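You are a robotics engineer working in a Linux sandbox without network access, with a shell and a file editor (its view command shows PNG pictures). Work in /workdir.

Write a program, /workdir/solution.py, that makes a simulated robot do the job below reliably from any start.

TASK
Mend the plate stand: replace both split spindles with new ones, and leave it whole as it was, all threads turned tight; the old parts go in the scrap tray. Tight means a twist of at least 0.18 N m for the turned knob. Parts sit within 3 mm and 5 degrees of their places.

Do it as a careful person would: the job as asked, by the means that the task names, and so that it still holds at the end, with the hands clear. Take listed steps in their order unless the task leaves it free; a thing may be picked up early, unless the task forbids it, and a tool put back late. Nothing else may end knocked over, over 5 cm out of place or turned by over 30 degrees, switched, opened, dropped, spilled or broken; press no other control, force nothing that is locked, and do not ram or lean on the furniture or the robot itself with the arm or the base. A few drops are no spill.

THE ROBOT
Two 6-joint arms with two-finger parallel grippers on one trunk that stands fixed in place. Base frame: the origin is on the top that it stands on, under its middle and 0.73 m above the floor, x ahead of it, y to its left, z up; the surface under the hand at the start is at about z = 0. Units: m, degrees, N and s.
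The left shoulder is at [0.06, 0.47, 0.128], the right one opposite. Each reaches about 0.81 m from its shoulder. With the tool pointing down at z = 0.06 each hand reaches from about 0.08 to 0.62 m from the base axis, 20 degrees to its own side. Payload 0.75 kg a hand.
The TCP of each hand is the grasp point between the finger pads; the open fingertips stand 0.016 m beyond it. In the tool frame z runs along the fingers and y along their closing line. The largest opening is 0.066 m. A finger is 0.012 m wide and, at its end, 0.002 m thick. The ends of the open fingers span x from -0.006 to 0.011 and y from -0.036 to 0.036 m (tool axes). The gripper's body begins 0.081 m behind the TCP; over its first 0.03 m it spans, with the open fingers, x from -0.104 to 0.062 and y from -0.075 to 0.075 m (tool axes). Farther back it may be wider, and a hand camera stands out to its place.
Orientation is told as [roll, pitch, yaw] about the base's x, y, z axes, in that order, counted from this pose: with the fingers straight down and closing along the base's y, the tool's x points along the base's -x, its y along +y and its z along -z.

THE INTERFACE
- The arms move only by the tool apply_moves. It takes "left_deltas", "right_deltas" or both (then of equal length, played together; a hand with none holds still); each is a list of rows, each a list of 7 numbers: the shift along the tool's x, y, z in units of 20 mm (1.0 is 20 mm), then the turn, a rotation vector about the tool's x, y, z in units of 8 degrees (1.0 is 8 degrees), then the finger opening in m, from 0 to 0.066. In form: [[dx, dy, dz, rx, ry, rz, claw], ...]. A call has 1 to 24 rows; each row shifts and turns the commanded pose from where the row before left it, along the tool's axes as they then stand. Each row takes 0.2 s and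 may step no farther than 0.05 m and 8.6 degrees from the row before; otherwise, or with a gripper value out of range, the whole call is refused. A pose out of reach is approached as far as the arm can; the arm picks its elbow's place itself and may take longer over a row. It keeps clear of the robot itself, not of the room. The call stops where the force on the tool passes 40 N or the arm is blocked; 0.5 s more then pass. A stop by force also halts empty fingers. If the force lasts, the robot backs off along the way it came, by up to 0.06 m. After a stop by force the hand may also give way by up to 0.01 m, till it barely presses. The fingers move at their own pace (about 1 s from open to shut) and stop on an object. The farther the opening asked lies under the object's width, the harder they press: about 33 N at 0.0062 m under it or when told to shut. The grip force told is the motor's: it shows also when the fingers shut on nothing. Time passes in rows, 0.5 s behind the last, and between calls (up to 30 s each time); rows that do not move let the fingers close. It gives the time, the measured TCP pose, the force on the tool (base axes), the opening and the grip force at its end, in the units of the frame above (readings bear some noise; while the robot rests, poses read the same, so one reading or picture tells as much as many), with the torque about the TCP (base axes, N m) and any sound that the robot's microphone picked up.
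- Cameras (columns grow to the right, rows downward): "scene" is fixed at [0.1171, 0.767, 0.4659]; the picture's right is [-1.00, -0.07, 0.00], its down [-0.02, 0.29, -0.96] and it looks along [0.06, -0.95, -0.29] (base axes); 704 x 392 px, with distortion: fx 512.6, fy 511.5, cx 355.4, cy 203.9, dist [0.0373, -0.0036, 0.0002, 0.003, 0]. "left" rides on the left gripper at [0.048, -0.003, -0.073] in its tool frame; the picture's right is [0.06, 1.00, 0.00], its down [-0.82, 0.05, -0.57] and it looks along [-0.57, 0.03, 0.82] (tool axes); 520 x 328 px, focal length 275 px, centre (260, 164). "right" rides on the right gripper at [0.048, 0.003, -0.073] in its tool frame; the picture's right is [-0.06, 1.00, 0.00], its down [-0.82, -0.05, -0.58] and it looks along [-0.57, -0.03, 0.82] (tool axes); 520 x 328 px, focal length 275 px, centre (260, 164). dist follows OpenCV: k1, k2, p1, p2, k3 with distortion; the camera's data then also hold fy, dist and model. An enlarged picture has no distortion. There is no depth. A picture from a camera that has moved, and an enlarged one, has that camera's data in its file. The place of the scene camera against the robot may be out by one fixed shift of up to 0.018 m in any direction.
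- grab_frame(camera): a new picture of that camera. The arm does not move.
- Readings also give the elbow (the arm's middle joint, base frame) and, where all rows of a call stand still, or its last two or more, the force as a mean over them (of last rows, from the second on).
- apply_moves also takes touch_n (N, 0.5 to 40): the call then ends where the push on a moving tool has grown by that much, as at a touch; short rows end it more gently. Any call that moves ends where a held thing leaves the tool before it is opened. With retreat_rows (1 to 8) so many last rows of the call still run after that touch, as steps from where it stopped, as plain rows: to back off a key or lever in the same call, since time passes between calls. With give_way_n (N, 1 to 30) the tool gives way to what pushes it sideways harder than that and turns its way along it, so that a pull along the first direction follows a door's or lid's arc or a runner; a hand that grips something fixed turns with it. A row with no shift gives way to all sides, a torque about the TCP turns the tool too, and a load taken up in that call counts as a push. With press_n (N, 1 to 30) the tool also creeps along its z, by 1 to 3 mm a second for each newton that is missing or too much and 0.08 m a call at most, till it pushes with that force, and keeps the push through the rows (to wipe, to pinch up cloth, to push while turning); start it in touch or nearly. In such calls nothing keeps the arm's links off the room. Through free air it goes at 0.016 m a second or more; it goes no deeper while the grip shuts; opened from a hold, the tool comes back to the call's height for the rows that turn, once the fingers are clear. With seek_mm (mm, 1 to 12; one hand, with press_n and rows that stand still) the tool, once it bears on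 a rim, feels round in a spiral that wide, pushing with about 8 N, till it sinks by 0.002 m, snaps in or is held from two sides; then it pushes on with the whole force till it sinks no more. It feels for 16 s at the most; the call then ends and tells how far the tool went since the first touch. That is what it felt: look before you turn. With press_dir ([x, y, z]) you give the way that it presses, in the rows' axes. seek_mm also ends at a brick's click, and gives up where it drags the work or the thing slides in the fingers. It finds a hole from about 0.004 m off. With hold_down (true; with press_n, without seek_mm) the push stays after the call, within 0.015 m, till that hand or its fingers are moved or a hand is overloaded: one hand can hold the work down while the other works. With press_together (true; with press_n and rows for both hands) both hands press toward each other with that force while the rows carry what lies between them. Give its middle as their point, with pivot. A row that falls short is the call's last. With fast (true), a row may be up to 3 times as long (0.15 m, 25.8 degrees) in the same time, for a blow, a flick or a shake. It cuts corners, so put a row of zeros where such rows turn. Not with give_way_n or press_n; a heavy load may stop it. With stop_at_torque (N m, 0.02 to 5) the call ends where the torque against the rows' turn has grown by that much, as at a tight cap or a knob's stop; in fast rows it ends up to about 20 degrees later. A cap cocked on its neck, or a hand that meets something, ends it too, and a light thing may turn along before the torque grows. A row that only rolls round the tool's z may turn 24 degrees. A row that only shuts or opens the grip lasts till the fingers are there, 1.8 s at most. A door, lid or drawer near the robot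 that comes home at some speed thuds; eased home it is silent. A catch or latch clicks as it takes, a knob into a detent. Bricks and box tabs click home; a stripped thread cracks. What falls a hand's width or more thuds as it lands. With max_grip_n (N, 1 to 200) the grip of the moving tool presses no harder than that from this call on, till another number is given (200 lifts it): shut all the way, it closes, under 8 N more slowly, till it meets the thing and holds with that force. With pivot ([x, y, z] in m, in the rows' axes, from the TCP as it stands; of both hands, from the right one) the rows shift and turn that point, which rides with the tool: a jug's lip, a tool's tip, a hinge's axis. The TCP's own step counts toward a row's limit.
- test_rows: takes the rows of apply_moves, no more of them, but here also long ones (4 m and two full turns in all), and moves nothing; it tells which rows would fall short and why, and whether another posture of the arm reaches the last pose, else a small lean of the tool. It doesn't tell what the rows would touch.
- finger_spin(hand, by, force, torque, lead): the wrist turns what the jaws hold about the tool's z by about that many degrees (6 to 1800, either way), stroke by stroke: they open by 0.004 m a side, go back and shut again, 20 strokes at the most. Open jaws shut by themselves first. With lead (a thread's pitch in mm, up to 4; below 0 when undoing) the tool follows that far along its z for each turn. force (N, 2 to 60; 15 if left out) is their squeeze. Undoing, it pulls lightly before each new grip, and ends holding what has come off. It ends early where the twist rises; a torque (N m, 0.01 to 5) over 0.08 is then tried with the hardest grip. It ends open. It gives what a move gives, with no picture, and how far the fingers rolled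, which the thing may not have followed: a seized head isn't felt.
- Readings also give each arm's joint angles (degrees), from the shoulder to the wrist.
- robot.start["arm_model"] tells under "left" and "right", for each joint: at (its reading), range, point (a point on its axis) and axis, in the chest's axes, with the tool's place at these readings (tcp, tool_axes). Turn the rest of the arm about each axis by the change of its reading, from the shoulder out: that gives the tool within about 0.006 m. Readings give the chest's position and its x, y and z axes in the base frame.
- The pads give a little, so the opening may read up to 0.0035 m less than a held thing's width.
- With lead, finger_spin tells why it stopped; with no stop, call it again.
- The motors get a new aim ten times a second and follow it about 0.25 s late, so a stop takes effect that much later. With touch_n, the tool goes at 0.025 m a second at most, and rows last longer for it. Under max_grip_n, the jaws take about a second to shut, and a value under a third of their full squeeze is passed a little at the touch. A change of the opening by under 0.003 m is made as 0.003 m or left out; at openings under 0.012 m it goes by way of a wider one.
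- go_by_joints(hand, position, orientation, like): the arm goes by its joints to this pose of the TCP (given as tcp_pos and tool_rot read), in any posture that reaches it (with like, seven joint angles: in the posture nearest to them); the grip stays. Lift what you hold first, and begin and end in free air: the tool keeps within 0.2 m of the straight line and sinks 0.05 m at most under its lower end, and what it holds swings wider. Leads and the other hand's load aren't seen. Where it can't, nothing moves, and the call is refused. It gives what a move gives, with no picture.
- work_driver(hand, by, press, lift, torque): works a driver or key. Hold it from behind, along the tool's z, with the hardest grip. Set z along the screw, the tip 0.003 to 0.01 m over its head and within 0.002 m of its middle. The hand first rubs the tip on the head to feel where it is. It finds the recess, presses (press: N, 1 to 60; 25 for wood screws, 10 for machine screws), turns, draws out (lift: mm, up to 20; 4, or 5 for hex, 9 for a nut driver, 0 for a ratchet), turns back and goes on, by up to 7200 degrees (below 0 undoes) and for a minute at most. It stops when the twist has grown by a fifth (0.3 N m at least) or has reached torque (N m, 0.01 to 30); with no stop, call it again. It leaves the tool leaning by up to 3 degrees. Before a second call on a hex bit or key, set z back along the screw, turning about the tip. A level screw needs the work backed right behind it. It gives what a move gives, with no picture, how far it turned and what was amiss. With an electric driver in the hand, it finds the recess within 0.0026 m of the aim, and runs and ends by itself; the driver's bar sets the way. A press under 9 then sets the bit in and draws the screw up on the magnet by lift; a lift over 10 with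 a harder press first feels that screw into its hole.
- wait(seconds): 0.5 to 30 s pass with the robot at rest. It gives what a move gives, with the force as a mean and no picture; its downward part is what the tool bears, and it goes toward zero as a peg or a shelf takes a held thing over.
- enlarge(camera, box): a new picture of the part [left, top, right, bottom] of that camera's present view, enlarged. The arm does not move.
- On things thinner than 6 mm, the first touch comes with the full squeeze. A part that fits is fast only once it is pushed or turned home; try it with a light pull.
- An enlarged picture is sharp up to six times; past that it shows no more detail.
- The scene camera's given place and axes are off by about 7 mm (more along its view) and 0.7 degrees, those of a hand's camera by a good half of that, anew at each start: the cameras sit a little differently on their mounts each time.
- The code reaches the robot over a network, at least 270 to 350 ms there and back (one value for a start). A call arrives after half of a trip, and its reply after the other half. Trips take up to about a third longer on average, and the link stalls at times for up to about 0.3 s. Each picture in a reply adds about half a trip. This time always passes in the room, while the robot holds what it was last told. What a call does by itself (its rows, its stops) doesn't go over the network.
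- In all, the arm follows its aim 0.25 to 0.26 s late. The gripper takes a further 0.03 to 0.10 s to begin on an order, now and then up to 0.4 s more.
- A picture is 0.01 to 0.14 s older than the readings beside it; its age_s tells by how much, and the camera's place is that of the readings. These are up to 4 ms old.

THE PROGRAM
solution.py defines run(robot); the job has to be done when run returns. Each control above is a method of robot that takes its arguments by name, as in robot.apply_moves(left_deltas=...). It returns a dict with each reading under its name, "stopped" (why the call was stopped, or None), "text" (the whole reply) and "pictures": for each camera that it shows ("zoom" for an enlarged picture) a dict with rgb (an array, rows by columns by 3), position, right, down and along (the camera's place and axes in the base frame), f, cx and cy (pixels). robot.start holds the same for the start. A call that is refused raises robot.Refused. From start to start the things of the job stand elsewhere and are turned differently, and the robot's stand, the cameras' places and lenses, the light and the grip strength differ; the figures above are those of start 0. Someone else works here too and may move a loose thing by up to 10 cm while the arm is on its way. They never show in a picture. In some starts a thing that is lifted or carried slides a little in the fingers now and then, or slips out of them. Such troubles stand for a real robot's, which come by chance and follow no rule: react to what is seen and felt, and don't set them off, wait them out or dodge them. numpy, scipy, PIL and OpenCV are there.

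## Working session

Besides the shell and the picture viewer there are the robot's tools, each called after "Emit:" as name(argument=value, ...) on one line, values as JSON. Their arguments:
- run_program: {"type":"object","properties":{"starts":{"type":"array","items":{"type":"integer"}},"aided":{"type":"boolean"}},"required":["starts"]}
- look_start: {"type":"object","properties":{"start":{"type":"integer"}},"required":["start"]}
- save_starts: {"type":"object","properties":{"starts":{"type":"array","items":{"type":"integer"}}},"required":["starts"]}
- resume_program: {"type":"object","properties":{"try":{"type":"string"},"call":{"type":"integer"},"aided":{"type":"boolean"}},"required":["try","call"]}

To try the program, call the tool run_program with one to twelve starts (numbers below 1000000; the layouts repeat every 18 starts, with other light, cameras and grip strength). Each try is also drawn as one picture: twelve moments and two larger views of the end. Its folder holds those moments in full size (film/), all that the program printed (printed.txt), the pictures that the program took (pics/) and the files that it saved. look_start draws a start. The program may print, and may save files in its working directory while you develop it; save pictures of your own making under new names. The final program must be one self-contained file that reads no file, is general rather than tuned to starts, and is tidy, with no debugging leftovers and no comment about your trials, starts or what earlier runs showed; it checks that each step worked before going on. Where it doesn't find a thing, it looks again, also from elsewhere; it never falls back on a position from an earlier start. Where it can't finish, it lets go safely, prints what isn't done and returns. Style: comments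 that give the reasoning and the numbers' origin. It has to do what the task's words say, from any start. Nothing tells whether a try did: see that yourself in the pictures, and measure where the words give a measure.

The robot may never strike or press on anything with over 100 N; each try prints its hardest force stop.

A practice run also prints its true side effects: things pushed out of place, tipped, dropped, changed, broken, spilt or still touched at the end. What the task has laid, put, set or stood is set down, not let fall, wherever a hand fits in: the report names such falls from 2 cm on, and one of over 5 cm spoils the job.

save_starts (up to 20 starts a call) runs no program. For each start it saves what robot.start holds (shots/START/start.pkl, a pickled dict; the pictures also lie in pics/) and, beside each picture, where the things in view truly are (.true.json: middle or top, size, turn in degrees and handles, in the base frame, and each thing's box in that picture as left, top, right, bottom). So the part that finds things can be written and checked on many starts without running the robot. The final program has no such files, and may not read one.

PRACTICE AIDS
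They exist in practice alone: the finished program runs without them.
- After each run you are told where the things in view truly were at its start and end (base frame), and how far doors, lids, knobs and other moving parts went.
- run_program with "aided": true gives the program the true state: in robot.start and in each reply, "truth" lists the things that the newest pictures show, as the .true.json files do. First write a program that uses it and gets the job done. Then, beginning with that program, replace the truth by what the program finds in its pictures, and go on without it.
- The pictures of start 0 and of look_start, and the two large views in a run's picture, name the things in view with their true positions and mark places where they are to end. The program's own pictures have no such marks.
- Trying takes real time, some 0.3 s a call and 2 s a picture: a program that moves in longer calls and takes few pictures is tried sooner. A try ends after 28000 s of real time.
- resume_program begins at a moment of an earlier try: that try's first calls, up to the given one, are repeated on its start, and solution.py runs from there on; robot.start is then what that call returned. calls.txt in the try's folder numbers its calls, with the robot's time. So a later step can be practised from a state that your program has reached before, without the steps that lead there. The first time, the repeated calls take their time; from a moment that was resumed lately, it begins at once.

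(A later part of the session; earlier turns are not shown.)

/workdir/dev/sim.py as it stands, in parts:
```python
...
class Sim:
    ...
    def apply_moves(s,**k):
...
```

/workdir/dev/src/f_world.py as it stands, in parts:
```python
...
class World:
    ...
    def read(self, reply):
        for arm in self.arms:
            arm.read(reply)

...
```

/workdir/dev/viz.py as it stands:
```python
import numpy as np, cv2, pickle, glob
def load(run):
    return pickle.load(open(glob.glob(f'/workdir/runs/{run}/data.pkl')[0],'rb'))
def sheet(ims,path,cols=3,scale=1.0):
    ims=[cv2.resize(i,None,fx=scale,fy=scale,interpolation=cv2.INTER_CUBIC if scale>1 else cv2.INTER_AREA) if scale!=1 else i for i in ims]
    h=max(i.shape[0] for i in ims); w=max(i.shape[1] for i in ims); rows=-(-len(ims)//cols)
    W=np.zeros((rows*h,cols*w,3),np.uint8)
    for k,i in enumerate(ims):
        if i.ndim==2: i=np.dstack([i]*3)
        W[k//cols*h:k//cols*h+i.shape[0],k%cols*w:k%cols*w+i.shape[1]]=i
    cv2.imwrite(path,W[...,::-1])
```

```bash
cd /workdir; cat dev/src/e_arm.py
```

```text
# ------------------------------------------------------------------- an arm

OPEN = 0.066
# Balls (x, y, z, r in mm, tool frame) that cover a finger, y from its pad, and the gripper's body.
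FINGER_BALLS = np.array([(1, 2, 13, 3.5), (6, 2, 13, 3.5), (-2, 4, 3, 5.5), (7, 4, 3, 5.5),
                         (-5, 7, -9, 7.5), (8, 7, -9, 7.5), (-7, 11, -23, 10), (9, 11, -23, 10),
                         (-8, 14, -42, 16), (14, 14, -42, 16), (6, 12, -62, 26)])
BODY_BALLS = np.array([(x, y, -104, 24) for x in (-82, -50, -18, 12, 40) for y in (-52, -17, 17, 52)]
                      + [(48, 0, -80, 14), (-70, 0, -140, 35), (0, 0, -150, 48), (0, 0, -200, 45)])


def camera_pose(picture):
    axes = np.column_stack([picture["right"], picture["down"], picture["along"]])
    return pose(picture["position"], Rotation.from_matrix(axes).as_matrix())


class Lag:
    """How far each joint rests from its command: an offset, a sag with the links' weight, and friction
    against the way it last moved. Learnt as the arm moves, from values seen on small test steps."""
    SCATTER = np.array([0.09, 0.11, 0.13, 0.1, 0.15, 0.14]) * DEG      # the joints stick and slip by this much

    def __init__(self):
        sag, friction = (0, -0.14, -0.17, 0, 0, 0), (0.28, 0.5, 0.48, 0.15, 0.2, 0.3)
        self.mean = np.column_stack([np.zeros(6), sag, friction]) * DEG
        self.P = np.tile(np.diag([0.5, 0.1, 0.12])**2, (6, 1, 1)) * DEG**2

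    @staticmethod
    def terms(q, way):
        return np.column_stack([np.ones(6), weight_torque(q), way])

    def __call__(self, q, way):
        return (self.terms(q, way) * self.mean).sum(1)

    def learn(self, q, way, lag, travel):
        """Returns the offsets found: by so much the command is not where it was believed to be."""
        self.P[:, 0, 0] += (0.01 * travel)**2 + (0.02 * DEG)**2
        h = self.terms(q, way)
        Ph = np.einsum("jab,jb->ja", self.P, h)
        gain = Ph / ((h * Ph).sum(1) + self.SCATTER**2)[:, None] * abs(way)[:, None]
        self.mean += gain * (lag - self(q, way))[:, None]
        self.P -= gain[:, :, None] * Ph[:, None, :]
        offsets, self.mean[:, 0] = self.mean[:, 0].copy(), 0
        return offsets

    def forget_offsets(self):
        self.P[:, 0, 0] += (0.5 * DEG)**2


class Arm:
    """Moves one hand to true poses. It plans in the joints, where friction and sag can be undone."""

    def __init__(self, world, name):
        self.world, self.robot, self.name = world, world.robot, name
        side = 1 if name == "left" else -1
        self.shoulder = pose((0.06, 0.47 * side, 0.128))
        # Joint ranges with a margin. The first joint meets the trunk at 78 degrees inwards, and the
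        # elbow is kept well off straight, where its angle can't be told from the tool's pose.
        swing = (-76.5, 65) if side > 0 else (-65, 76.5)
        self.limits = np.array([swing, (-40, 67), (28, 165), (-170, 170), (12, 123), (-170, 170)]).T * DEG
        self.base = Frame(world.filter, None, self.shoulder, spread(4, 1))
        self.joints = Joints(world.filter, self.base)
        self.tool = Frame(world.filter, self.joints, np.eye(4), np.zeros(6))    # what the model misses here
        self.lag = Lag()
        self.held, self.grip, self.calibrated = None, OPEN, False
        self.read(self.robot.start)
        mount = inv(self.reading) @ camera_pose(self.robot.start["pictures"][name])
        self.camera = Frame(world.filter, self.tool, mount, MOUNT)
        self.anchor()

    @property
    def T(self):
        return self.tool.T

    @property
    def q_true(self):
        return self.joints.true(self.q)

    def read(self, reply):
        def value(key):
            return np.array(reply[f"{self.name}_{key}"])
        R = Rotation.from_euler("xyz", value("tool_rot"), degrees=True).as_matrix() @ DOWN
        self.reading = pose(value("tcp_pos"), R)
        self.gap, self.squeeze = float(value("finger_gap")), float(value("grip_force"))
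        self.force, self.torque = value("ft_force"), value("ft_torque")
        self.q = inverse(inv(self.shoulder) @ self.reading, UPPER + FORE - 1e-6)
        # What the arm's model misses (0.7 mm, 0.3 degrees) changes as the joints move, over some 15 degrees.
        kept = np.exp(-np.linalg.norm(self.q - self.joints.q) / (15 * DEG))
        P, k = self.world.filter.P, self.tool.k
        P[k, :] *= kept
        P[:, k] *= kept
        self.tool.local = between(np.eye(4), self.tool.local, kept)
        self.tool.loosen(spread(0.7, 0.3) * np.sqrt(1 - kept**2))
        self.joints.q = self.q

    def solve(self, T):
        """The true joint angles for a true tool pose."""
        return inverse(inv(self.base.T) @ T @ inv(self.tool.local))

    def slack(self, q):
        """How far true joint angles keep from their limits; below zero out of reach."""
        read = q - self.joints.local[:6]
        return np.nan_to_num(np.minimum(read - self.limits[0], self.limits[1] - read).min(-1), nan=-1)

    def balls(self, q, gap, load=()):
        """World balls (..., n, 4) that cover the arm at true joint angles `q`, with `load` in its hand."""
        fingers = [(FINGER_BALLS * MM + [0, gap / 2, 0, 0]) * [1, side, 1, 1] for side in (-1, 1)]
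        hand = np.vstack([*fingers, BODY_BALLS * MM, np.reshape(load, (-1, 4))])
        elbow, wrist, _, _, D, _ = chain(q)
        points = wrist[..., None, :] + (hand[:, :3] + HAND * Z) @ np.swapaxes(D, -1, -2)
        links = [elbow * t for t in (0.6, 0.8, 1)] + [elbow + (wrist - elbow) * t for t in (0.2, 0.4, 0.6, 0.8)]
        points = apply(self.base.T, np.concatenate([points, np.stack(links, -2)], -2))
        radii = np.r_[hand[:, 3], [0.045] * len(links)]
        return np.concatenate([points, np.broadcast_to(radii[:, None], points.shape[:-1] + (1,))], -1)

    def load(self, thing=None, grasp=None):
        """The balls of a thing held with `grasp` (its pose in the tool's frame); by default of what is held."""
        if thing is None:
            if self.held is None:
                return ()
            thing, grasp = self.held, self.held.local
        balls = thing.balls()
        return np.column_stack([apply(grasp, balls[:, :3]), balls[:, 3]])

    def send(self, rows, **options):
        """Returns whether all rows ran."""
        for i in range(0, len(rows), 24):
            try:
                reply = self.robot.apply_moves(**{f"{self.name}_deltas": rows[i:i + 24]}, **options)
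            except self.robot.Refused as refusal:
                self.anchor()
                raise Trouble(f"a move of the {self.name} hand was refused: {refusal}") from refusal
            ran = not reply["stopped"] and "short" not in reply["text"]
            self.world.read(reply)
            if not ran:
                self.anchor()
            self.world.check_grips()
            if not ran:
                return False
        return True

    def rows_to(self, command):
        """The rows that take the command to new joint angles: one, unless that would pass a row's limits."""
        A, B, self.command = forward(self.command), forward(command), command
        count = int(np.max(np.divide(apart(A, B), (0.048, 8.4 * DEG)))) + 1
        poses = np.array([between(A, B, k / count) for k in range(count + 1)])
        return [np.r_[step[:3, 3] / 0.02, rotvec(step[:3, :3]) / (8 * DEG), self.grip].tolist()
                for step in inv(poses[:-1]) @ poses[1:]]

    def play(self, path, touching=False, **options):
        """Send joint readings to pass through, one a row, each with the lag added that it will meet.
        While `touching` something, the joints' lag tells of the push and is not learnt from.
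        Returns whether all rows ran."""
        start, rows, way = self.q, [], np.zeros(6)
        for q in path:
            moves = abs(q - self.aim) > 0.03 * DEG
            way, self.aim = np.where(moves, np.sign(q - self.aim), way), np.where(moves, q, self.aim)
            rows += self.rows_to(self.aim + self.lag(self.aim, way))
        self.resting = False
        if not self.send(rows, **options):
            return False
        if not touching:
            travel = np.linalg.norm(self.q - start)
            self.command = self.command - self.lag.learn(self.q, way, self.command - self.q, travel)
            self.aim = self.q
        return True

    def anchor(self):
        """At the start and after a stop, the command is only known from the readings."""
        self.aim, self.command, self.resting = self.q, self.q + self.lag(self.q, np.zeros(6)), True
        self.lag.forget_offsets()

    def legs(self, corners, step):
        """Joint readings along straight joint-space legs, close enough for one row each."""
        path = []
        for a, b in zip(corners, corners[1:]):
            fine = [forward(q) for q in np.linspace(a, b, 9)]
            size = np.max([apart(A, B) for A, B in zip(fine, fine[1:])], 0) * 8
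            path += list(np.linspace(a, b, int(max(size[0] / step, size[1] / (5.5 * DEG))) + 2)[1:])
        return [self.joints.reading(q) for q in path]

    def line(self, T, step=0.02, **options):
        """Move the tool straight to a true pose."""
        start = self.T
        distance, turned = apart(start, T)
        count = int(max(distance / step, turned / (5.5 * DEG))) + 1
        path = self.solve(np.array([between(start, T, t) for t in np.arange(1, count + 1) / count]))
        if self.slack(path).min() < -1.5 * DEG:
            raise Trouble(f"the {self.name} hand cannot reach that far")
        return self.play([self.joints.reading(q) for q in path], **options)

    def settle(self, T, tolerance=0.6 * MM, points=((0, 0, 0),), tries=8):
        """Creep up on a true pose until the `points` (tool frame) are within the tolerance; height counts
        half. Each joint that moves scatters anew, so only those are moved that are worth it."""
        for attempt in range(tries + 1):
            A, at = self.joints.jacobian()[:, self.joints.k][:, :6], apply(self.T, points)
            weight = np.array([1, 1, 0.5]) / np.sqrt(len(at))
            J = np.vstack([(A[:3] + np.cross(A[3:].T, p).T) * weight[:, None] for p in at] + [0.04 * A[3:]])
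            miss = np.r_[((apply(T, points) - at) * weight).ravel(), 0.04 * rotvec(T[:3, :3] @ self.T[:3, :3].T)]
            if np.linalg.norm(miss) < tolerance or attempt == tries:
                return np.linalg.norm(miss)
            options = []
            for used in map(np.array, itertools.islice(itertools.product((False, True), repeat=6), 1, None)):
                step = np.zeros(6)
                step[used] = np.linalg.lstsq(J[:, used], miss, rcond=None)[0]
                options.append((((miss - J @ step)**2).sum() + 0.5 * ((J * Lag.SCATTER * used)**2).sum(), step))
            self.play([self.q + min(options, key=lambda o: o[0])[1]])

    def rest(self, grip=None):
        """Put the command in the middle of the joints' friction; at its edge the arm creeps by up to
        0.5 mm a second. Then open or shut the fingers, if asked."""
        if self.resting and grip in (None, self.grip):
            return
        self.aim, rows = self.q, self.rows_to(self.q + self.lag(self.q, np.zeros(6)))
        if grip is not None:
            self.grip = grip
            rows.append([0, 0, 0, 0, 0, 0, grip])
        self.send(rows)
        self.resting = True

    def roll(self, by, step=23 * DEG, **options):
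        """Turn the last joint alone; rows that only roll may take 24 degrees."""
        count = int(abs(by) / step) + 1
        self.command = self.command + [0, 0, 0, 0, 0, by]
        ran = self.send([[0, 0, 0, 0, 0, by / count / (8 * DEG), self.grip]] * count, **options)
        self.aim = self.q
        return ran

    def room(self, T, gap, load=(), ignore=()):
        """For true tool poses, the room in m around the fingers, and around the rest of the arm; for that
        also 8 mm count for each degree that the joints keep from their limits. Below zero a pose is barred."""
        q, n = self.solve(T).reshape(-1, 6), 2 * len(FINGER_BALLS)
        room = np.repeat(self.slack(q)[:, None] * 8 * MM / DEG, 2, 1)
        able = np.flatnonzero(room[:, 1] > 0)
        for some in np.array_split(able, len(able) // 400 + 1) if len(able) else ():
            each = self.world.clearance(self, q[some], gap, load, ignore)
            room[some] = np.column_stack([each[:, :n].min(1), np.minimum(room[some, 1], each[:, n:].min(1))])
        return room.reshape(T.shape[:-2] + (2,))

    def travel(self, T, margin=0.025):
        """Go round everything that is known to a true pose."""
        goal = self.solve(T)
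        if self.slack(goal) < -1.5 * DEG:
            raise Trouble(f"the {self.name} hand cannot reach that place")
        path = [self.q] + self.legs(self.route(goal, margin), 0.03 if self.held else 0.038)
        if not self.play(path[1:]) and apart(self.T, T)[0] > 0.015:
            reached = np.linalg.norm(np.array(path) - self.q, axis=1).argmin()
            self.play(self.legs([self.q_true, self.joints.true(path[max(0, reached - 3)])], 0.02))
            raise Trouble(f"the {self.name} arm was held up on its way")

    def withdraw(self):
        """Take the hand out of the way, high up in front of its own shoulder."""
        side = np.sign(self.shoulder[1, 3])
        places = np.array([tool_pose((x, side * y, 0.34), 0) for x in (0.3, 0.25) for y in (0.44, 0.4)])
        if min(apart(self.T, T)[0] for T in places) > 0.04:
            self.travel(places[np.minimum(self.room(places, OPEN, self.load()).min(1), 0.06).argmax()])

    def route(self, goal, margin):
        """Corners of a free path in the joints: two random trees grow together, then shortcuts are taken."""
        start, rng, load, gap = self.q_true, self.world.rng, self.load(), max(self.gap, self.grip)
        weights = np.array([0.5, 0.5, 0.4, 0.2, 0.25, 0.12])          # about m of travel per rad
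        ends = np.array([start, goal])
        room = self.world.clearance(self, ends, gap, load).min(1)

        def free(a, b):
            q = np.linspace(a, b, int(np.linalg.norm((a - b) * weights) / 0.012) + 2)
            # Close to its two ends a path need be no freer than they are.
            away = np.linalg.norm((q[:, None] - ends) * weights, axis=2)
            need = np.minimum(margin, (room - 0.002 + 0.15 * away).min(1))
            return (self.world.clearance(self, q, gap, load).min(1) >= need).all()

        path, trees = [start, goal], ([[start]], [[goal]])
        for attempt in itertools.count():
            if attempt == 0 and free(start, goal):
                return path
            if attempt > 600:
                raise Trouble(f"no free way for the {self.name} arm")
            mine, other = trees[attempt % 2], trees[1 - attempt % 2]
            branch = mine[rng.integers(len(mine))]
            q = branch[-1] + rng.normal(size=6) * rng.uniform(0.02, 0.1) / weights + [0, -0.1, -0.05, 0, 0, 0]
            q = np.clip(q, *(self.limits + self.joints.local[:6]))
            if free(branch[-1], q):
                mine.append(branch + [q])
                nearest = min(other, key=lambda b: np.linalg.norm((b[-1] - q) * weights))
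                if free(q, nearest[-1]):
                    path = (mine[-1] + nearest[::-1])[::-1 if attempt % 2 else 1]
                    break
        for _ in range(40):
            s = np.sort(rng.uniform(0, len(path) - 1, 2))
            i, j = s.astype(int)
            a, b = (path[k] + (t - k) * (path[k + 1] - path[k]) for k, t in zip((i, j), s))
            if i < j and free(a, b):
                path = path[:i + 1] + [a, b] + path[j + 1:]
        corners = [start]
        while len(path) > 1:
            path = path[next((k for k in range(len(path) - 1, 1, -1) if free(path[0], path[k])), 1):]
            corners.append(path[0])
        return corners
```

```bash
cd /workdir/runs/050_start616; ls | head -30; sed -n 1,80p log.txt | cut -c1-200; sed -n 112,130p calls.txt | cut -c1-260; head -c 1500 truth.jsonl
```

```text
calls.txt
film
film.png
log.txt
o0000.jpg
o0006.jpg
o0007.jpg
o0014.jpg
o0021.jpg
o0027.jpg
o0034.jpg
o0037.jpg
o0045.jpg
o0050.jpg
o0057.jpg
o0064.jpg
o0070.jpg
o0076.jpg
o0081.jpg
o0086.jpg
o0092.jpg
o0098.jpg
o0101.jpg
o0107.jpg
o0113.jpg
o0116.jpg
o0124.jpg
o0132.jpg
o0133.jpg
o0138.jpg
#0 calibrated left False [ 44.42   0.5  -58.41]
#0 calibrated right True [ 42.57   9.   -59.85]
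#0 reconsider plate stand True [0.55 0.16 0.1 ] 0.311
#0 STEP find the stand, the new spindles and the scrap tray
#6 calibrated left False [ 48.14  -2.46 -66.83]
#6 reconsider plate stand True [0.55 0.55 0.54 0.55 0.33 0.23] 0.012
#6 reconsider scrap tray True [0.25 0.07 0.01] 0.387
#6 reconsider spindle block True [0.61 0.6  0.1 ] 0.235
#6 reconsider leaflet True [0.07 0.03 0.01] 0.619
#7 reconsider scrap tray True [0.44 0.33 0.28] 0.367
#7 reconsider spindle block True [0.47 0.47 0.47 0.48 0.47 0.21] 0.009
#7 reconsider leaflet True [0.65 0.21 0.08] 0.643
#14 reconsider scrap tray True [0.62 0.62 0.61 0.62 0.59 0.58] 0.016
#14 reconsider spindle block False [0.36 0.37 0.23 0.22 0.15 0.07] 0.0
#14 reconsider leaflet True [0.71 0.71 0.71 0.15 0.03 0.02] 0.006
#21 calibrated left True [ 48.21  -2.42 -66.67]
#27 DID 0 check_found 105  stand 2/-0 | p tray 3/0 |  block 2/-0 | eaflet 2/0
#27 STEP unscrew the first knob
#45 regrip 1.289 [ 0.02  1.   -1.05] 0.08
#50 regrip 2.215 [ 0.29  1.14 -1.4 ] 0.08
#57 regrip 2.999 [ 0.53 -1.08 -0.51] 0.05
#64 regrip 3.795 [1.28 0.89 0.1 ] 0.06
#70 regrip 4.503 [ 1.08 -0.42  0.79] 0.09
#76 regrip 5.212 [ 0.69 -0.49  0.87] 0.05
#81 regrip 6.081 [ 0.48 -0.07  1.36] 0.07
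#86 regrip 6.564 [ 0.93 -0.78  1.62] 0.09
#92 regrip 6.491 [ 0.22 -0.81  1.98] 0.08
#107 DID 1 unscrew 160  stand 4/-0 | knob 5/9 | p tray 2/-0 |  block 3/-0 | eaflet 4/0
#107 STEP unscrew the second knob
#124 reconsider plate stand False [0.13 0.12 0.02 0.09 0.08 0.06] 0.015
#124 reconsider scrap tray False [0.31 0.27 0.12 0.04 0.09 0.05] 0.218
#124 TROUBLE unscrew the knob is not where it was
Traceback (most recent call last):
  File "/workdir/dev/core.py", line 1834, in unscrew
    if self.regrip(arm, end, -1, -STROKE) > THREAD - PITCH and stroke >= 8:
       ~~~~~~~~~~~^^^^^^^^^^^^^^^^^^^^^^^
  File "/workdir/dev/core.py", line 1820, in regrip
    self.world.look(arm, knob)
    ~~~~~~~~~~~~~~~^^^^^^^^^^^
  File "/workdir/dev/core.py", line 1340, in look
    raise Trouble(f"the {thing.name} is not where it was")
core.Trouble: the knob is not where it was
#132 reconsider plate stand True [0.21 0.02 0.01 0.   0.01 0.01] 0.169
#132 reconsider scrap tray True [ 0.74  0.45  0.11  0.07 -0.02 -0.04] 0.211
#132 reconsider leaflet False [0.63 0.35 0.22] 0.04
#133 reconsider plate stand True [0.04 0.03 0.04 0.02 0.03 0.02] 0.034
#133 reconsider leaflet True [0.68 0.67 0.67 0.4  0.27 0.1 ] 0.005
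#138 reconsider plate stand True [0.01 0.01 0.   0.02 0.01 0.01] 0.026
#138 reconsider scrap tray True [0.42 0.41 0.17 0.1  0.1  0.07] 0.01
#143 reconsider plate stand True [0.08 0.05 0.02 0.01 0.01 0.01] 0.158
#148 reconsider plate stand True [0.17 0.13 0.04 0.01 0.01 0.  ] 0.167
#148 reconsider scrap tray False [0.32 0.37 0.33 0.33 0.22 0.1 ] 0.001
#154 reconsider plate stand True [0.04 0.02 0.02 0.01 0.03 0.01] 0.176
#155 reconsider plate stand True [0.05 0.04 0.03 0.05 0.04 0.02] 0.035
#162 reconsider plate stand True [0.05 0.02 0.02 0.02 0.03 0.02] 0.221
#162 reconsider scrap tray False [0.12 0.08 0.07 0.04 0.03 0.02] 0.001
#169 reconsider plate stand True [0.06 0.04 0.02 0.02 0.03 0.03] 0.233
#169 reconsider scrap tray True [ 0.81  0.81  0.8   0.77  0.07 -0.01] 0.001
#175 reconsider plate stand True [0.17 0.01 0.01 0.01 0.02 0.02] 0.166
#180 reconsider plate stand True [ 0.07  0.04  0.02  0.01  0.01 -0.01] 0.174
#181 reconsider plate stand True [0.06 0.03 0.03 0.03 0.05 0.03] 0.216
#186 reconsider plate stand True [0.01 0.01 0.   0.   0.   0.  ] 0.015
#186 reconsider spindle block False [0.34 0.36 0.35 0.2  0.14 0.11] 0.0
#191 reconsider plate stand True [0.21 0.04 0.04 0.01 0.01 0.01] 0.231
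#197 reconsider plate stand True [0.03 0.02 0.02 0.02 0.01 0.  ] 0.012
#197 reconsider scrap tray False [0.26 0.3  0.3  0.04 0.03 0.  ] 0.001
#201 reconsider plate stand True [0.11 0.09 0.04 0.04 0.02 0.02] 0.018
#201 reconsider scrap tray False [0.36 0.41 0.39 0.34 0.1  0.02] 0.001
#201 TROUBLE unscrew the knob is not where it was
Traceback (most recent call last):
  File "/workdir/dev/core.py", line 1807, in grip_knob
    self.approach(arm, knob, self.stroke_start(arm, knob, way), TURNING.gap)
    ~~~~~~~~~~~~~^^^^^^^^^^^^^^^^^^^^^^^^^^^^^^^^^^^^^^^^^^^^^^^^^^^^^^^^^^^
  File "/workdir/dev/core.py", line 1550, in approach
    self.world.look(arm, thing)
    ~~~~~~~~~~~~~~~^^^^^^^^^^^^
  File "/workdir/dev/core.py", line 1340, in look
    raise Trouble(f"the {thing.name} is not where it was")
core.Trouble: the knob is not where it was
#208 reconsider plate stand True [0.01 0.01 0.01 0.03 0.02 0.01] 0.005
112 277.2 s apply_moves
113 277.7 s grab_frame
114 279.7 s apply_moves
115 280.9 s apply_moves
116 281.2 s grab_frame
117 283.4 s apply_moves
118 284.5 s apply_moves
119 285.5 s apply_moves
120 287.2 s apply_moves
121 290.5 s apply_moves
122 292.2 s apply_moves
123 295.5 s apply_moves
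124 295.9 s grab_frame
125 302.4 s apply_moves
126 304.7 s apply_moves
127 308.9 s apply_moves
128 310.4 s apply_moves
129 316.4 s apply_moves
130 317.4 s apply_moves
[1, [["plate stand", [0.358, -0.033, 0.094], -80.0, 0], ["top rail", [0.313, -0.041, 0.166], -80.0, 0], ["spindle", [0.142, 0.185, 0.082], -112.0, 0], ["spindle", [0.309, -0.017, 0.096], -80.0, 0], ["spindle", [0.191, 0.165, 0.082], -12.0, 0], ["spindle", [0.326, -0.11, 0.096], -80.0, 0], ["turned knob", [0.293, 0.076, 0.193], -80.0, 0], ["turned knob", [0.334, -0.157, 0.193], -80.0, 0], ["split spindle", [0.301, 0.029, 0.096], -80.0, 0], ["split spindle", [0.317, -0.064, 0.096], -80.0, 0], ["spindle block", [0.166, 0.175, 0.011], -112.0, 0], ["scrap tray", [0.26, -0.255, 0.015], -90.0, 0], ["plate stand leaflet", [0.599, 0.036, 0.133], -82.0, 0]]]
[2, [["plate stand", [0.358, -0.033, 0.094], -80.0, 0], ["top rail", [0.313, -0.041, 0.166], -80.0, 0], ["spindle", [0.142, 0.185, 0.082], -112.0, 0], ["spindle", [0.309, -0.017, 0.096], -80.0, 0], ["spindle", [0.191, 0.165, 0.082], -12.0, 0], ["spindle", [0.326, -0.11, 0.096], -80.0, 0], ["turned knob", [0.293, 0.076, 0.193], -80.0, 0], ["turned knob", [0.334, -0.157, 0.193], -80.0, 0], ["split spindle", [0.301, 0.029, 0.096], -80.0, 0], ["split spindle", [0.317, -0.064, 0.096], -80.0, 0], ["scrap tray", [0.26, -0.255, 0.015], -90.0, 0], ["spindle block", [0.166, 0.175, 0.011], -112.0, 0]]]
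[3, [["plate stand", [0.358, -0.033, 0.094], -80.0, 0], ["top rail", [0.313, -0.041, 0.166], -80.0, 0], ["spindle", [0.142, 0.185, 0.082], -112.0, 0], ["spindle", [0.309, -0.017, 0.096], -80.0, 0], ["spindle", [0.191, 0.165, 0.082], -12.0, 0], 
```

```bash
cd /workdir/dev; cat live.py dv.py
```

```text
from dv import *
_examine=World.examine
def examine(w,v):
    n=w.robot.n; t0=time.process_time()
    dump(f'v{n:04d}.gz',w,view=v,truth=w.robot.truth)
    _examine(w,v)
    cv2.imwrite(f'o{n:04d}.jpg',overlay(w,v,str(n))[...,::-1])
World.examine=examine
def report(w):
    out=[]
    for t in w.loose:
        name=NAMES[t.name][0]; c=[x for x in w.robot.alltruth.get(name,[])]
        if not t.placed: out.append(f'{t.name}: none'); continue
        if not c: out.append(f'{t.name}: no truth'); continue
        p=apply(t.T,(t.lo+t.hi)/2) if t is not w.leaflet else apply(t.T@inv(t.rests[0]),(0,.097,0))
        x=min(c,key=lambda x:np.linalg.norm(p[:2]-x['centre'][:2]))
        sym=1 if t in(w.stand,w.leaflet) else 2; dy=((sym*(heading(t.T[:3,0])/DEG-x['yaw'])+180)%360-180)/sym
        out.append(f"{t.name[-6:]}{'?' if t.lost else ''} {np.linalg.norm(p[:2]-x['centre'][:2])*1000:.0f}/{dy:.0f}")
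    return ' | '.join(out)
def start(robot):
    w=World(Spy(robot)); CUR['w']=w; return w

_persist=Job.persist
def persist(j,step,*a):
    k=[(s[1],s[2:]) for s in j.steps()].index((step,a)); dump(f'step{k}.gz',j.world,job=j); t=j.world.robot.t
    try: _persist(j,step,*a)
    except Exception as e:
        traceback.print_exc(limit=-4); dump('fail.gz',j.world,job=j); say('FAILED',k,step.__name__,repr(e)); raise
    LOG('DID',k,step.__name__,round(j.world.robot.t-t),report(j.world) if j.world.robot.truth else '')
Job.persist=persist
_back=Job.back_off
def back_off(j):
    import sys
    e=sys.exc_info()[1]; CUR.setdefault('troubles',[]).append(f'#{j.world.robot.n} {e}'); traceback.print_exc(limit=-3); _back(j)
Job.back_off=back_off
def finish(w): say(w.robot.n,'calls',round(w.robot.t),'s; cpu',round(time.process_time()),CUR.get('troubles',''))
def full(robot):
    quiet(); spy=Spy(robot); init=World.__init__
    def grab(w,r): CUR['w']=w; init(w,r)
    World.__init__=grab
    core.run(spy); finish(CUR['w'])
def cont(robot,run,first,last=99,hook=None):
    quiet(); w,more=resume(robot,run,f'step{first}'); j=more['job']
    if hook: hook(j)
    try:
        for s in j.steps()[first:last]: LOG('STEP',s[0]); j.persist(*s[1:])
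    except Exception as e: pass
    j.leave(); finish(w)
def inject(plan):
    """practice only: plan = {step number: fraction of the carrying path at which the fingers open}"""
    play=Arm.play; travel=Arm.travel; pers=Job.persist
    def persist(j,step,*a):
        CUR['k']=[(s[1],s[2:]) for s in j.steps()].index((step,a)); pers(j,step,*a)
    def trav(arm,T,*a,**k):
        if arm.held and CUR.get('k') in plan:
            f=plan.pop(CUR['k']); path=arm.legs(arm.route(arm.solve(T),.025),.03)
            arm.play(path[:max(1,int(f*len(path)))]); LOG('INJECT drop',arm.held.name,arm.held.middle*1000)
            arm.robot.apply_moves(**{arm.name+'_deltas':[[0]*6+[arm.gap+.012]]*3})
            arm.send([[0]*7]*3)
            LOG('still held?',arm.gap)
        travel(arm,T,*a,**k)
    Job.persist=persist; Arm.travel=trav
def number(): return int(os.getcwd().split('start')[-1])
def force_relay(steps):
    """practice only: at these steps the first pick of the knob from the table must use a tilted hold"""
    choose=Job.choose; seen={}
    def ch(j,thing,T,goals,liking=0):
        k=CUR.get('k')
        if k in steps and thing in j.world.knobs and np.linalg.norm(seen.setdefault(k,T[:3,3].copy())-T[:3,3])<.02:
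            old=TURNING.liking.copy(); TURNING.liking[angle(TURNING.holds[:,:3,2],-Z)<steps[k]*DEG]=-2
            try: return choose(j,thing,T,goals,liking)
            finally: TURNING.liking[:]=old
        return choose(j,thing,T,goals,liking)
    Job.choose=ch
def force_unlearn(steps):
    pers=Job.persist
    def persist(j,step,*a):
        if [(s[1],s[2:]) for s in j.steps()].index((step,a)) in steps: j.world.upsets=2
        pers(j,step,*a)
    Job.persist=persist
"""dev-only helpers"""
import builtins
import numpy as np
np.set_printoptions(precision=2,suppress=True,linewidth=200)
CUR={'w':None}
def LOG(*a):
    w=CUR['w']; print(f"#{w.robot.n if w else 0}",*[(round(x,3) if isinstance(x,float) else x) for x in a],flush=True)
builtins.LOG=LOG
def quiet():
    import sys
    sys.stdout=sys.stderr=open('log.txt','w',buffering=1)
def say(*a):
    import sys
    print(*a); print(*a,file=sys.__stdout__,flush=True)
from core import *
import core
import pickle,time,glob,json,os,re,gzip,traceback
from viz import sheet
def draw(v,u,sc=2,col=(0,255,0),im=None):
    if im is None:
        im=cv2.resize(v.rgb,None,fx=sc,fy=sc,interpolation=cv2.INTER_CUBIC)
    for x in u: cv2.circle(im,tuple(np.round(((x+.5)*sc-.5)*4).astype(int).tolist()),3,col,-1,cv2.LINE_AA,2)
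    return im
def tr(truth,name): return [t for t in truth if t['name']==name and 'centre' in t]
def TT(t): return flat(*t['centre'][:2],t['yaw']*DEG)
def from_truth(w,truth):
    for name,th in(('plate stand',w.stand),('spindle block',w.block),('scrap tray',w.tray),('plate stand leaflet',w.leaflet)):
        if tr(truth,name) and not th.placed:
            t=tr(truth,name)[0]; th.put(None,TT(t)@(pose((0,-.097,0))@th.rests[0] if th is w.leaflet else np.eye(4)),spread(1,.5)*ON_TABLE); th.placed=True; th.lost=None
class Spy:
    """logs the calls, counts them"""
    def __init__(s,robot,n=0): s.r=robot; s.n=n; s.start=robot.start; s.Refused=robot.Refused; s.loud=False; s.truth=robot.start.get('truth'); s.hist=[]; s.alltruth={}; s.note(); s.t=0
    def note(s):
        for n in {t['name'] for t in s.truth or []}: s.alltruth[n]=tr(s.truth,n)
    def __getattr__(s,name):
        if name.startswith('__'): raise AttributeError(name)
        f=getattr(s.r,name)
        def g(**k):
            r=f(**k); s.n+=1; s.t=r.get('time_s',s.t)
            if r.get('truth'):
                s.truth=r['truth']; s.note()
                with open('truth.jsonl','a') as o: o.write(json.dumps([s.n,[(t['name'],t['centre'],t['yaw'],t['tilt']) for t in s.truth if 'centre' in t]])+'\n')
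            extra=[l for l in r['text'].split('\n') if l and not any(l.startswith(x) for x in('stops so far','time_s','left_','right_','chest','left joints','right joints'))]
            if name not in('grab_frame','enlarge'):
                h=k.get('hand') or('left' if 'left_deltas' in k else 'right')
                if s.loud or r.get('stopped') or extra:
                    o={a:b for a,b in k.items() if 'deltas' not in a and a!='hand'}
                    print(f"   #{s.n} {r.get('time_s')} {h} {o or ''}",r.get(h+'_tcp_pos'),'F',r.get(h+'_ft_force'),r.get(h+'_ft_torque'),'gap',r.get(h+'_finger_gap'),r.get(h+'_grip_force'),extra or r.get('stopped') or '',flush=True)
            return r
        return g
def dump(path,w,**more):
    r=w.robot; w.robot=None
    for a in w.arms: a.robot=None
    with gzip.open(path,'wb',1) as f: pickle.dump((w,r.n,more),f)
    w.robot=r
    for a in w.arms: a.robot=r
def load(path):
    with gzip.open(path,'rb') as f: return pickle.load(f)
def rundir(run): return glob.glob(f'/workdir/runs/{run}')[0]
def resume(robot,run,name):
    w,n,more=load(f'{rundir(run)}/{name}.gz'); w.robot=Spy(robot,n); CUR['w']=w
    for a in w.arms: a.robot=w.robot
    return w,more
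def show(w,name):
    for t in tr(w.robot.truth,name): print('   truth',name,t['centre'],t['yaw'],t['tilt'],t['foot_top_z'])
NAMES={'plate stand':['plate stand'],'top rail':['top rail'],'knob':['turned knob'],'old spindle':['spindle','split spindle'],'new spindle':['spindle'],'spindle block':['spindle block'],'scrap tray':['scrap tray'],'leaflet':['plate stand leaflet']}
def off_truth(w,t):
    c=[x for n in NAMES[t.name] for x in tr(w.robot.truth or [],n)]
    if not c: return None,None
    x=min(c,key=lambda x:np.linalg.norm(t.middle-x['centre'])); return np.array(x['centre'])-t.middle,x
def overlay(w,v,tag,sc=None):
    th=w.known; sc=sc or(1.5 if v.size[0]<600 else 1.15)
    im=draw(v,v.edges(th,th)[1] if th else [],sc=sc); cv2.putText(im,tag,(5,20),0,.7,(255,255,0),2); return im

def upgrade(w,v=None):
    """bring an old dump up to the present classes"""
    for t in w.things:
        if t.name=='spindle': t.name='old spindle'
        shape={'plate stand':STAND,'top rail':RAIL,'knob':KNOB,'old spindle':SPINDLE,'new spindle':SPINDLE,'spindle block':BLOCK,'scrap tray':TRAY,'leaflet':LEAFLET}[t.name]
        f=Thing(Filter(),t.name,**shape)
        if 'known' in t.__dict__: t.placed=t.__dict__.pop('known'); t.lost=None
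        for k,x in f.__dict__.items():
            if k not in t.__dict__ or k in('rests','core','edged','boxes','hulls','lo','hi'): setattr(t,k,x)
    if not hasattr(w,'tally'):
        w.tally=np.zeros((4,2)); w.tables={}
        w.row[0].paint=w.row[2].paint=DARK
    if v is not None and not hasattr(v,'table'):
        v.table=v.table_colour(w.known,None)
    return w
Thing.fallen=False
_load=load
def load(path):
    w,n,m=_load(path)
    for t in w.things: t.thin=np.median(t.hi-t.lo)<.015
    return w,n,m
Arm.calibrated=True
```

```bash
cd /workdir/dev; cat > t70.py <<'E'
# stand yaw through all runs with truth: jumps between consecutive truth readings
import json,glob,sys,numpy as np,re
for d in sorted(glob.glob('/workdir/runs/0[45]*_start*')):
    try: L=[json.loads(l) for l in open(d+'/truth.jsonl')]
    except Exception as e: continue
    S=[(n,t[1],t[2]) for n,T in L for t in T if t[0]=='plate stand']
    try: log=open(d+'/log.txt').read()
    except: log=''
    steps=[(int(a),b) for a,b in re.findall(r'#(\d+) STEP (.*)',log)]
    out=[]
    for a,b in zip(S,S[1:]):
        dy=(b[2]-a[2]+180)%360-180; dp=np.linalg.norm(np.subtract(a[1],b[1])[:2])*1000
        if abs(dy)>=3 or dp>6:
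            st=[s for n,s in steps if n<=b[0]]
            out.append(f"#{b[0]}[{' '.join(st[-1].split()[:3]) if st else ''}] {dy:.0f}d/{dp:.0f}")
    print(d[-12:],len(S),'; '.join(out))
E
python3 t70.py | cut -c1-330
```

```text
040_start100 636 
040_start101 675 
040_start102 385 #32[0 unscrew] -5d/13
040_start103 600 
040_start104 392 #32[0 unscrew] 9d/18
040_start105 660 #32[0 unscrew] 4d/9; #48[0 unscrew] 3d/7
040_start106 658 #32[0 unscrew] -3d/2; #446[8 screw_on] -4d/8
040_start107 614 #30[0 unscrew] -5d/8
040_start109 652 #34[0 unscrew] -14d/27; #54[0 unscrew] -3d/4
040_start110 614 
040_start111 471 #34[0 unscrew] -10d/29
040_start113 646 
041_start200 22 
041_start201 27 
041_start203 21 
042_start301 762 
042_start302 658 #41[unscrew the first] 6d/13
043_start303 782 #32[unscrew the first] 8d/17
043_start304 653 #98[unscrew the first] 3d/9
043_start305 938 #36[unscrew the first] -5d/12
043_start306 675 #619[screw the second] -1d/20; #621[screw the second] 0d/14; #624[screw the second] -3d/7
043_start307 713 #34[unscrew the first] -15d/30; #708[slide the stand] 14d/30
043_start308 660 
043_start309 695 #39[unscrew the first] -11d/29; #690[slide the stand] 10d/28
043_start310 689 
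043_start311 601 
043_start312 336 #40[unscrew the first] 8d/15; #42[unscrew the first] 0d/12; #44[unscrew the first] 5d/5; #76[unscrew the first] 7d/16; #78[unscrew the first] 1d/6; #80[unscrew the first] 7d/17; #100[unscrew the first] 176d/258; #102[unscrew the first] 0d/7
043_start313 629 
043_start314 633 
045_start303 30 
046_start420 708 
046_start421 236 
046_start422 452 
046_start423 361 
046_start424 356 
046_start425 321 
048_start501 676 #32[unscrew the first] 8d/16
048_start503 729 #37[unscrew the first] -5d/10
049_start600 152 
049_start601 745 
049_start602 660 
049_start603 692 
049_start604 722 
049_start605 678 
049_start606 611 #36[unscrew the first] -3d/4; #449[screw the first] -4d/9
049_start607 662 
049_start608 543 #32[unscrew the first] 9d/16
049_start609 647 #34[unscrew the first] 9d/17; #615[screw the second] -3d/11
049_start610 745 #35[unscrew the first] -3d/3
049_start611 667 #40[unscrew the first] -5d/7
050_start600 623 
050_start606 631 #36[unscrew the first] -3d/5
050_start608 802 #35[unscrew the first] 5d/15; #741[screw the second] 8d/15; #797[slide the stand] -13d/28
050_start612 460 
050_start613 790 #38[unscrew the first] -20d/32; #785[slide the stand] 17d/29
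050_start614 471 
050_start615 777 #37[unscrew the first] -10d/25; #139[unscrew the second] -4d/6; #772[slide the stand] 11d/27
050_start616 1011 #121[unscrew the second] -122d/245; #123[unscrew the second] 12d/27; #349[unscrew the second] -12d/22; #428[unscrew the second] 14d/33
050_start617 704 
050_start618 732 
050_start619 681 
050_start620 664 
```

```bash
cd /workdir/runs/050_start616; python3 - <<'E'
import json
for l in open('truth.jsonl'):
    n,T=json.loads(l)
    if 105<=n<=135: print(n,[(t[0][-6:],t[1],t[2],t[3]) for t in T if t[0] in('plate stand','turned knob','scrap tray')])
E
ls pics | head -5; ls pics | wc -l; cat printed.txt | head
```

```text
105 [(' stand', [0.356, -0.032, 0.094], -80.0, 0), ('d knob', [0.321, 0.21, 0.017], 44.0, 0), ('d knob', [0.333, -0.156, 0.193], -80.0, 0), ('p tray', [0.26, -0.255, 0.015], -90.0, 0)]
106 [(' stand', [0.356, -0.032, 0.094], -80.0, 0), ('d knob', [0.321, 0.21, 0.017], 44.0, 0), ('d knob', [0.333, -0.156, 0.193], -80.0, 0), ('p tray', [0.26, -0.255, 0.015], -90.0, 0)]
107 [(' stand', [0.356, -0.032, 0.094], -80.0, 0), ('d knob', [0.321, 0.21, 0.017], 44.0, 0), ('d knob', [0.333, -0.156, 0.193], -80.0, 0), ('p tray', [0.26, -0.255, 0.015], -90.0, 0)]
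108 [(' stand', [0.356, -0.032, 0.094], -80.0, 0), ('d knob', [0.321, 0.21, 0.017], 44.0, 0), ('d knob', [0.333, -0.156, 0.193], -80.0, 0), ('p tray', [0.26, -0.255, 0.015], -90.0, 0)]
109 [(' stand', [0.356, -0.032, 0.094], -80.0, 0), ('d knob', [0.321, 0.21, 0.017], 44.0, 0), ('d knob', [0.333, -0.156, 0.193], -80.0, 0), ('p tray', [0.26, -0.255, 0.015], -90.0, 0)]
110 [(' stand', [0.356, -0.032, 0.094], -80.0, 0), ('d knob', [0.321, 0.21, 0.017], 44.0, 0), ('d knob', [0.333, -0.156, 0.193], -80.0, 0), ('p tray', [0.26, -0.255, 0.015], -90.0, 0)]
111 [(' stand', [0.356, -0.032, 0.094], -80.0, 0), ('d knob', [0.321, 0.21, 0.017], 44.0, 0), ('d knob', [0.333, -0.156, 0.193], -80.0, 0), ('p tray', [0.26, -0.255, 0.015], -90.0, 0)]
112 [(' stand', [0.356, -0.032, 0.094], -80.0, 0), ('d knob', [0.321, 0.21, 0.017], 44.0, 0), ('d knob', [0.333, -0.156, 0.193], -80.0, 0), ('p tray', [0.26, -0.255, 0.015], -90.0, 0)]
113 [(' stand', [0.356, -0.032, 0.094], -80.0, 0), ('d knob', [0.321, 0.21, 0.017], 44.0, 0), ('d knob', [0.333, -0.156, 0.193], -80.0, 0), ('p tray', [0.26, -0.255, 0.015], -90.0, 0)]
114 [(' stand', [0.356, -0.032, 0.094], -80.0, 0), ('d knob', [0.321, 0.21, 0.017], 44.0, 0), ('d knob', [0.333, -0.156, 0.193], -80.0, 0), ('p tray', [0.26, -0.255, 0.015], -90.0, 0)]
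115 [(' stand', [0.356, -0.032, 0.094], -80.0, 0), ('d knob', [0.321, 0.21, 0.017], 44.0, 0), ('d knob', [0.333, -0.156, 0.193], -80.0, 0), ('p tray', [0.26, -0.255, 0.015], -90.0, 0)]
116 [(' stand', [0.356, -0.032, 0.094], -80.0, 0), ('d knob', [0.321, 0.21, 0.017], 44.0, 0), ('d knob', [0.333, -0.156, 0.193], -80.0, 0), ('p tray', [0.26, -0.255, 0.015], -90.0, 0)]
117 [(' stand', [0.356, -0.032, 0.094], -80.0, 0), ('d knob', [0.321, 0.21, 0.017], 44.0, 0), ('d knob', [0.333, -0.156, 0.193], -80.0, 0), ('p tray', [0.26, -0.255, 0.015], -90.0, 0)]
118 [(' stand', [0.356, -0.032, 0.094], -80.0, 0), ('d knob', [0.321, 0.21, 0.017], 44.0, 0), ('d knob', [0.333, -0.156, 0.193], -80.0, 0), ('p tray', [0.26, -0.255, 0.015], -90.0, 0)]
119 [(' stand', [0.356, -0.032, 0.094], -80.0, 0), ('d knob', [0.321, 0.21, 0.017], 44.0, 0), ('d knob', [0.333, -0.156, 0.193], -80.0, 0), ('p tray', [0.26, -0.255, 0.015], -90.0, 0)]
120 [(' stand', [0.357, -0.032, 0.094], -80.0, 0), ('d knob', [0.321, 0.21, 0.017], 44.0, 0), ('d knob', [0.335, -0.156, 0.193], -79.0, 0), ('p tray', [0.26, -0.255, 0.015], -90.0, 0)]
121 [(' stand', [0.441, -0.262, 0.098], 158.0, 3), ('d knob', [0.321, 0.21, 0.017], 44.0, 0), ('d knob', [0.35, -0.171, 0.195], 158.0, 3), ('p tray', [0.485, -0.167, 0.015], 68.0, 0)]
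122 [(' stand', [0.439, -0.264, 0.094], 157.0, 0), ('d knob', [0.321, 0.21, 0.017], 44.0, 0), ('d knob', [0.348, -0.176, 0.193], 157.0, 0), ('p tray', [0.485, -0.166, 0.015], 67.0, 0)]
123 [(' stand', [0.417, -0.279, 0.094], 169.0, 0), ('d knob', [0.321, 0.21, 0.017], 44.0, 0), ('d knob', [0.31, -0.212, 0.193], 177.0, 0), ('p tray', [0.462, -0.153, 0.015], 63.0, 0)]
124 [(' stand', [0.417, -0.279, 0.094], 169.0, 0), ('d knob', [0.321, 0.21, 0.017], 44.0, 0), ('d knob', [0.31, -0.212, 0.193], 177.0, 0), ('p tray', [0.462, -0.153, 0.015], 63.0, 0)]
125 [(' stand', [0.417, -0.279, 0.094], 169.0, 0), ('d knob', [0.321, 0.21, 0.017], 44.0, 0), ('d knob', [0.31, -0.212, 0.193], 177.0, 0), ('p tray', [0.462, -0.153, 0.015], 63.0, 0)]
126 [(' stand', [0.417, -0.279, 0.094], 169.0, 0), ('d knob', [0.321, 0.21, 0.017], 44.0, 0), ('d knob', [0.31, -0.212, 0.193], 177.0, 0), ('p tray', [0.462, -0.153, 0.015], 63.0, 0)]
127 [(' stand', [0.417, -0.279, 0.094], 169.0, 0), ('d knob', [0.321, 0.21, 0.017], 44.0, 0), ('d knob', [0.31, -0.212, 0.193], 177.0, 0)]
128 [(' stand', [0.417, -0.279, 0.094], 169.0, 0), ('d knob', [0.321, 0.21, 0.017], 44.0, 0), ('d knob', [0.31, -0.212, 0.193], 177.0, 0)]
129 [(' stand', [0.417, -0.279, 0.094], 169.0, 0), ('d knob', [0.321, 0.21, 0.017], 44.0, 0), ('d knob', [0.31, -0.212, 0.193], 177.0, 0)]
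130 [(' stand', [0.417, -0.279, 0.094], 169.0, 0), ('d knob', [0.321, 0.21, 0.017], 44.0, 0), ('d knob', [0.31, -0.212, 0.193], 177.0, 0)]
131 [(' stand', [0.417, -0.279, 0.094], 169.0, 0), ('d knob', [0.321, 0.21, 0.017], 44.0, 0), ('d knob', [0.31, -0.212, 0.193], 177.0, 0)]
132 [(' stand', [0.417, -0.279, 0.094], 169.0, 0), ('d knob', [0.321, 0.21, 0.017], 44.0, 0), ('d knob', [0.31, -0.212, 0.193], 177.0, 0)]
133 [(' stand', [0.417, -0.279, 0.094], 169.0, 0), ('d knob', [0.321, 0.21, 0.017], 44.0, 0), ('d knob', [0.31, -0.212, 0.193], 177.0, 0)]
134 [(' stand', [0.417, -0.279, 0.094], 169.0, 0), ('d knob', [0.321, 0.21, 0.017], 44.0, 0), ('d knob', [0.31, -0.212, 0.193], 177.0, 0)]
135 [(' stand', [0.417, -0.279, 0.094], 169.0, 0), ('d knob', [0.321, 0.21, 0.017], 44.0, 0), ('d knob', [0.31, -0.212, 0.193], 177.0, 0), ('p tray', [0.462, -0.153, 0.015], 63.0, 0)]
000_left.json
000_left.png
000_right.json
000_right.png
000_scene.json
376
1011 calls 2325 s; cpu 394 ['#124 the knob is not where it was', '#201 the knob is not where it was', '#278 the plate stand is not where it was', '#410 a knob stays out of reach', '#429 the knob is not where it was', '#882 the knob is not where it was']
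```

```bash
cd /workdir; cp solution.py dev/harness_050.py; grep -h "tight " runs/050_start61[3579]/log.txt runs/050_start620/log.txt | cut -c1-200; cat > solution.py <<'E'
import numpy as np
def run(robot):
    def go(tag,rows,**k):
        r=robot.apply_moves(right_deltas=rows,**k)
        T={t['name']:t for t in r['truth'] if 'centre' in t and (t['name']=='plate stand' or t['name']=='turned knob' and t['centre'][2]>.1)}
        print(tag,r['right_tcp_pos'],r['right_tool_rot'],'F',r['right_ft_force'],r['right_ft_torque'],r['right_finger_gap'],r['right_grip_force'],[(t['centre'],t['yaw'],t['tilt']) for t in T.values()],r['stopped'])
    go('rest',[[0]*7]*2)
    for i in range(6): go('roll',[[0,0,0,0,0,-.5,0]])
    for i in range(6): go('back',[[0,0,0,0,0,.5,0]])
    go('press',[[0,0,.1,0,0,0,0]])
    go('rest',[[0]*7]*2)
    for i in range(6): go('roll',[[0,0,0,0,0,-.5,0]])
    for i in range(6): go('back',[[0,0,0,0,0,.5,0]])
    go('press',[[0,0,.15,0,0,0,0]])
    go('rest',[[0]*7]*2)
    for i in range(12): go('roll',[[0,0,0,0,0,-.5,0]])
E
```

```text
#593 tight 0.11 [0.34 0.32 0.48]
#764 tight 0.076 [0.35 0.41 0.44]
#619 tight 0.082 [0.32 0.3  0.28]
#752 tight 0.096 [ 0.12  0.1  -0.01  0.16  0.16  0.4   0.36]
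#584 tight 0.108 [0.13 0.25 0.36 0.36]
#698 tight 0.12 [0.23 0.32 0.41]
#542 tight 0.078 [0.29 0.33 0.43]
#673 tight 0.08 [0.26 0.37 0.46]
#538 tight 0.092 [0.31 0.36 0.32]
#656 tight 0.106 [0.12 0.27 0.28 0.38]
```

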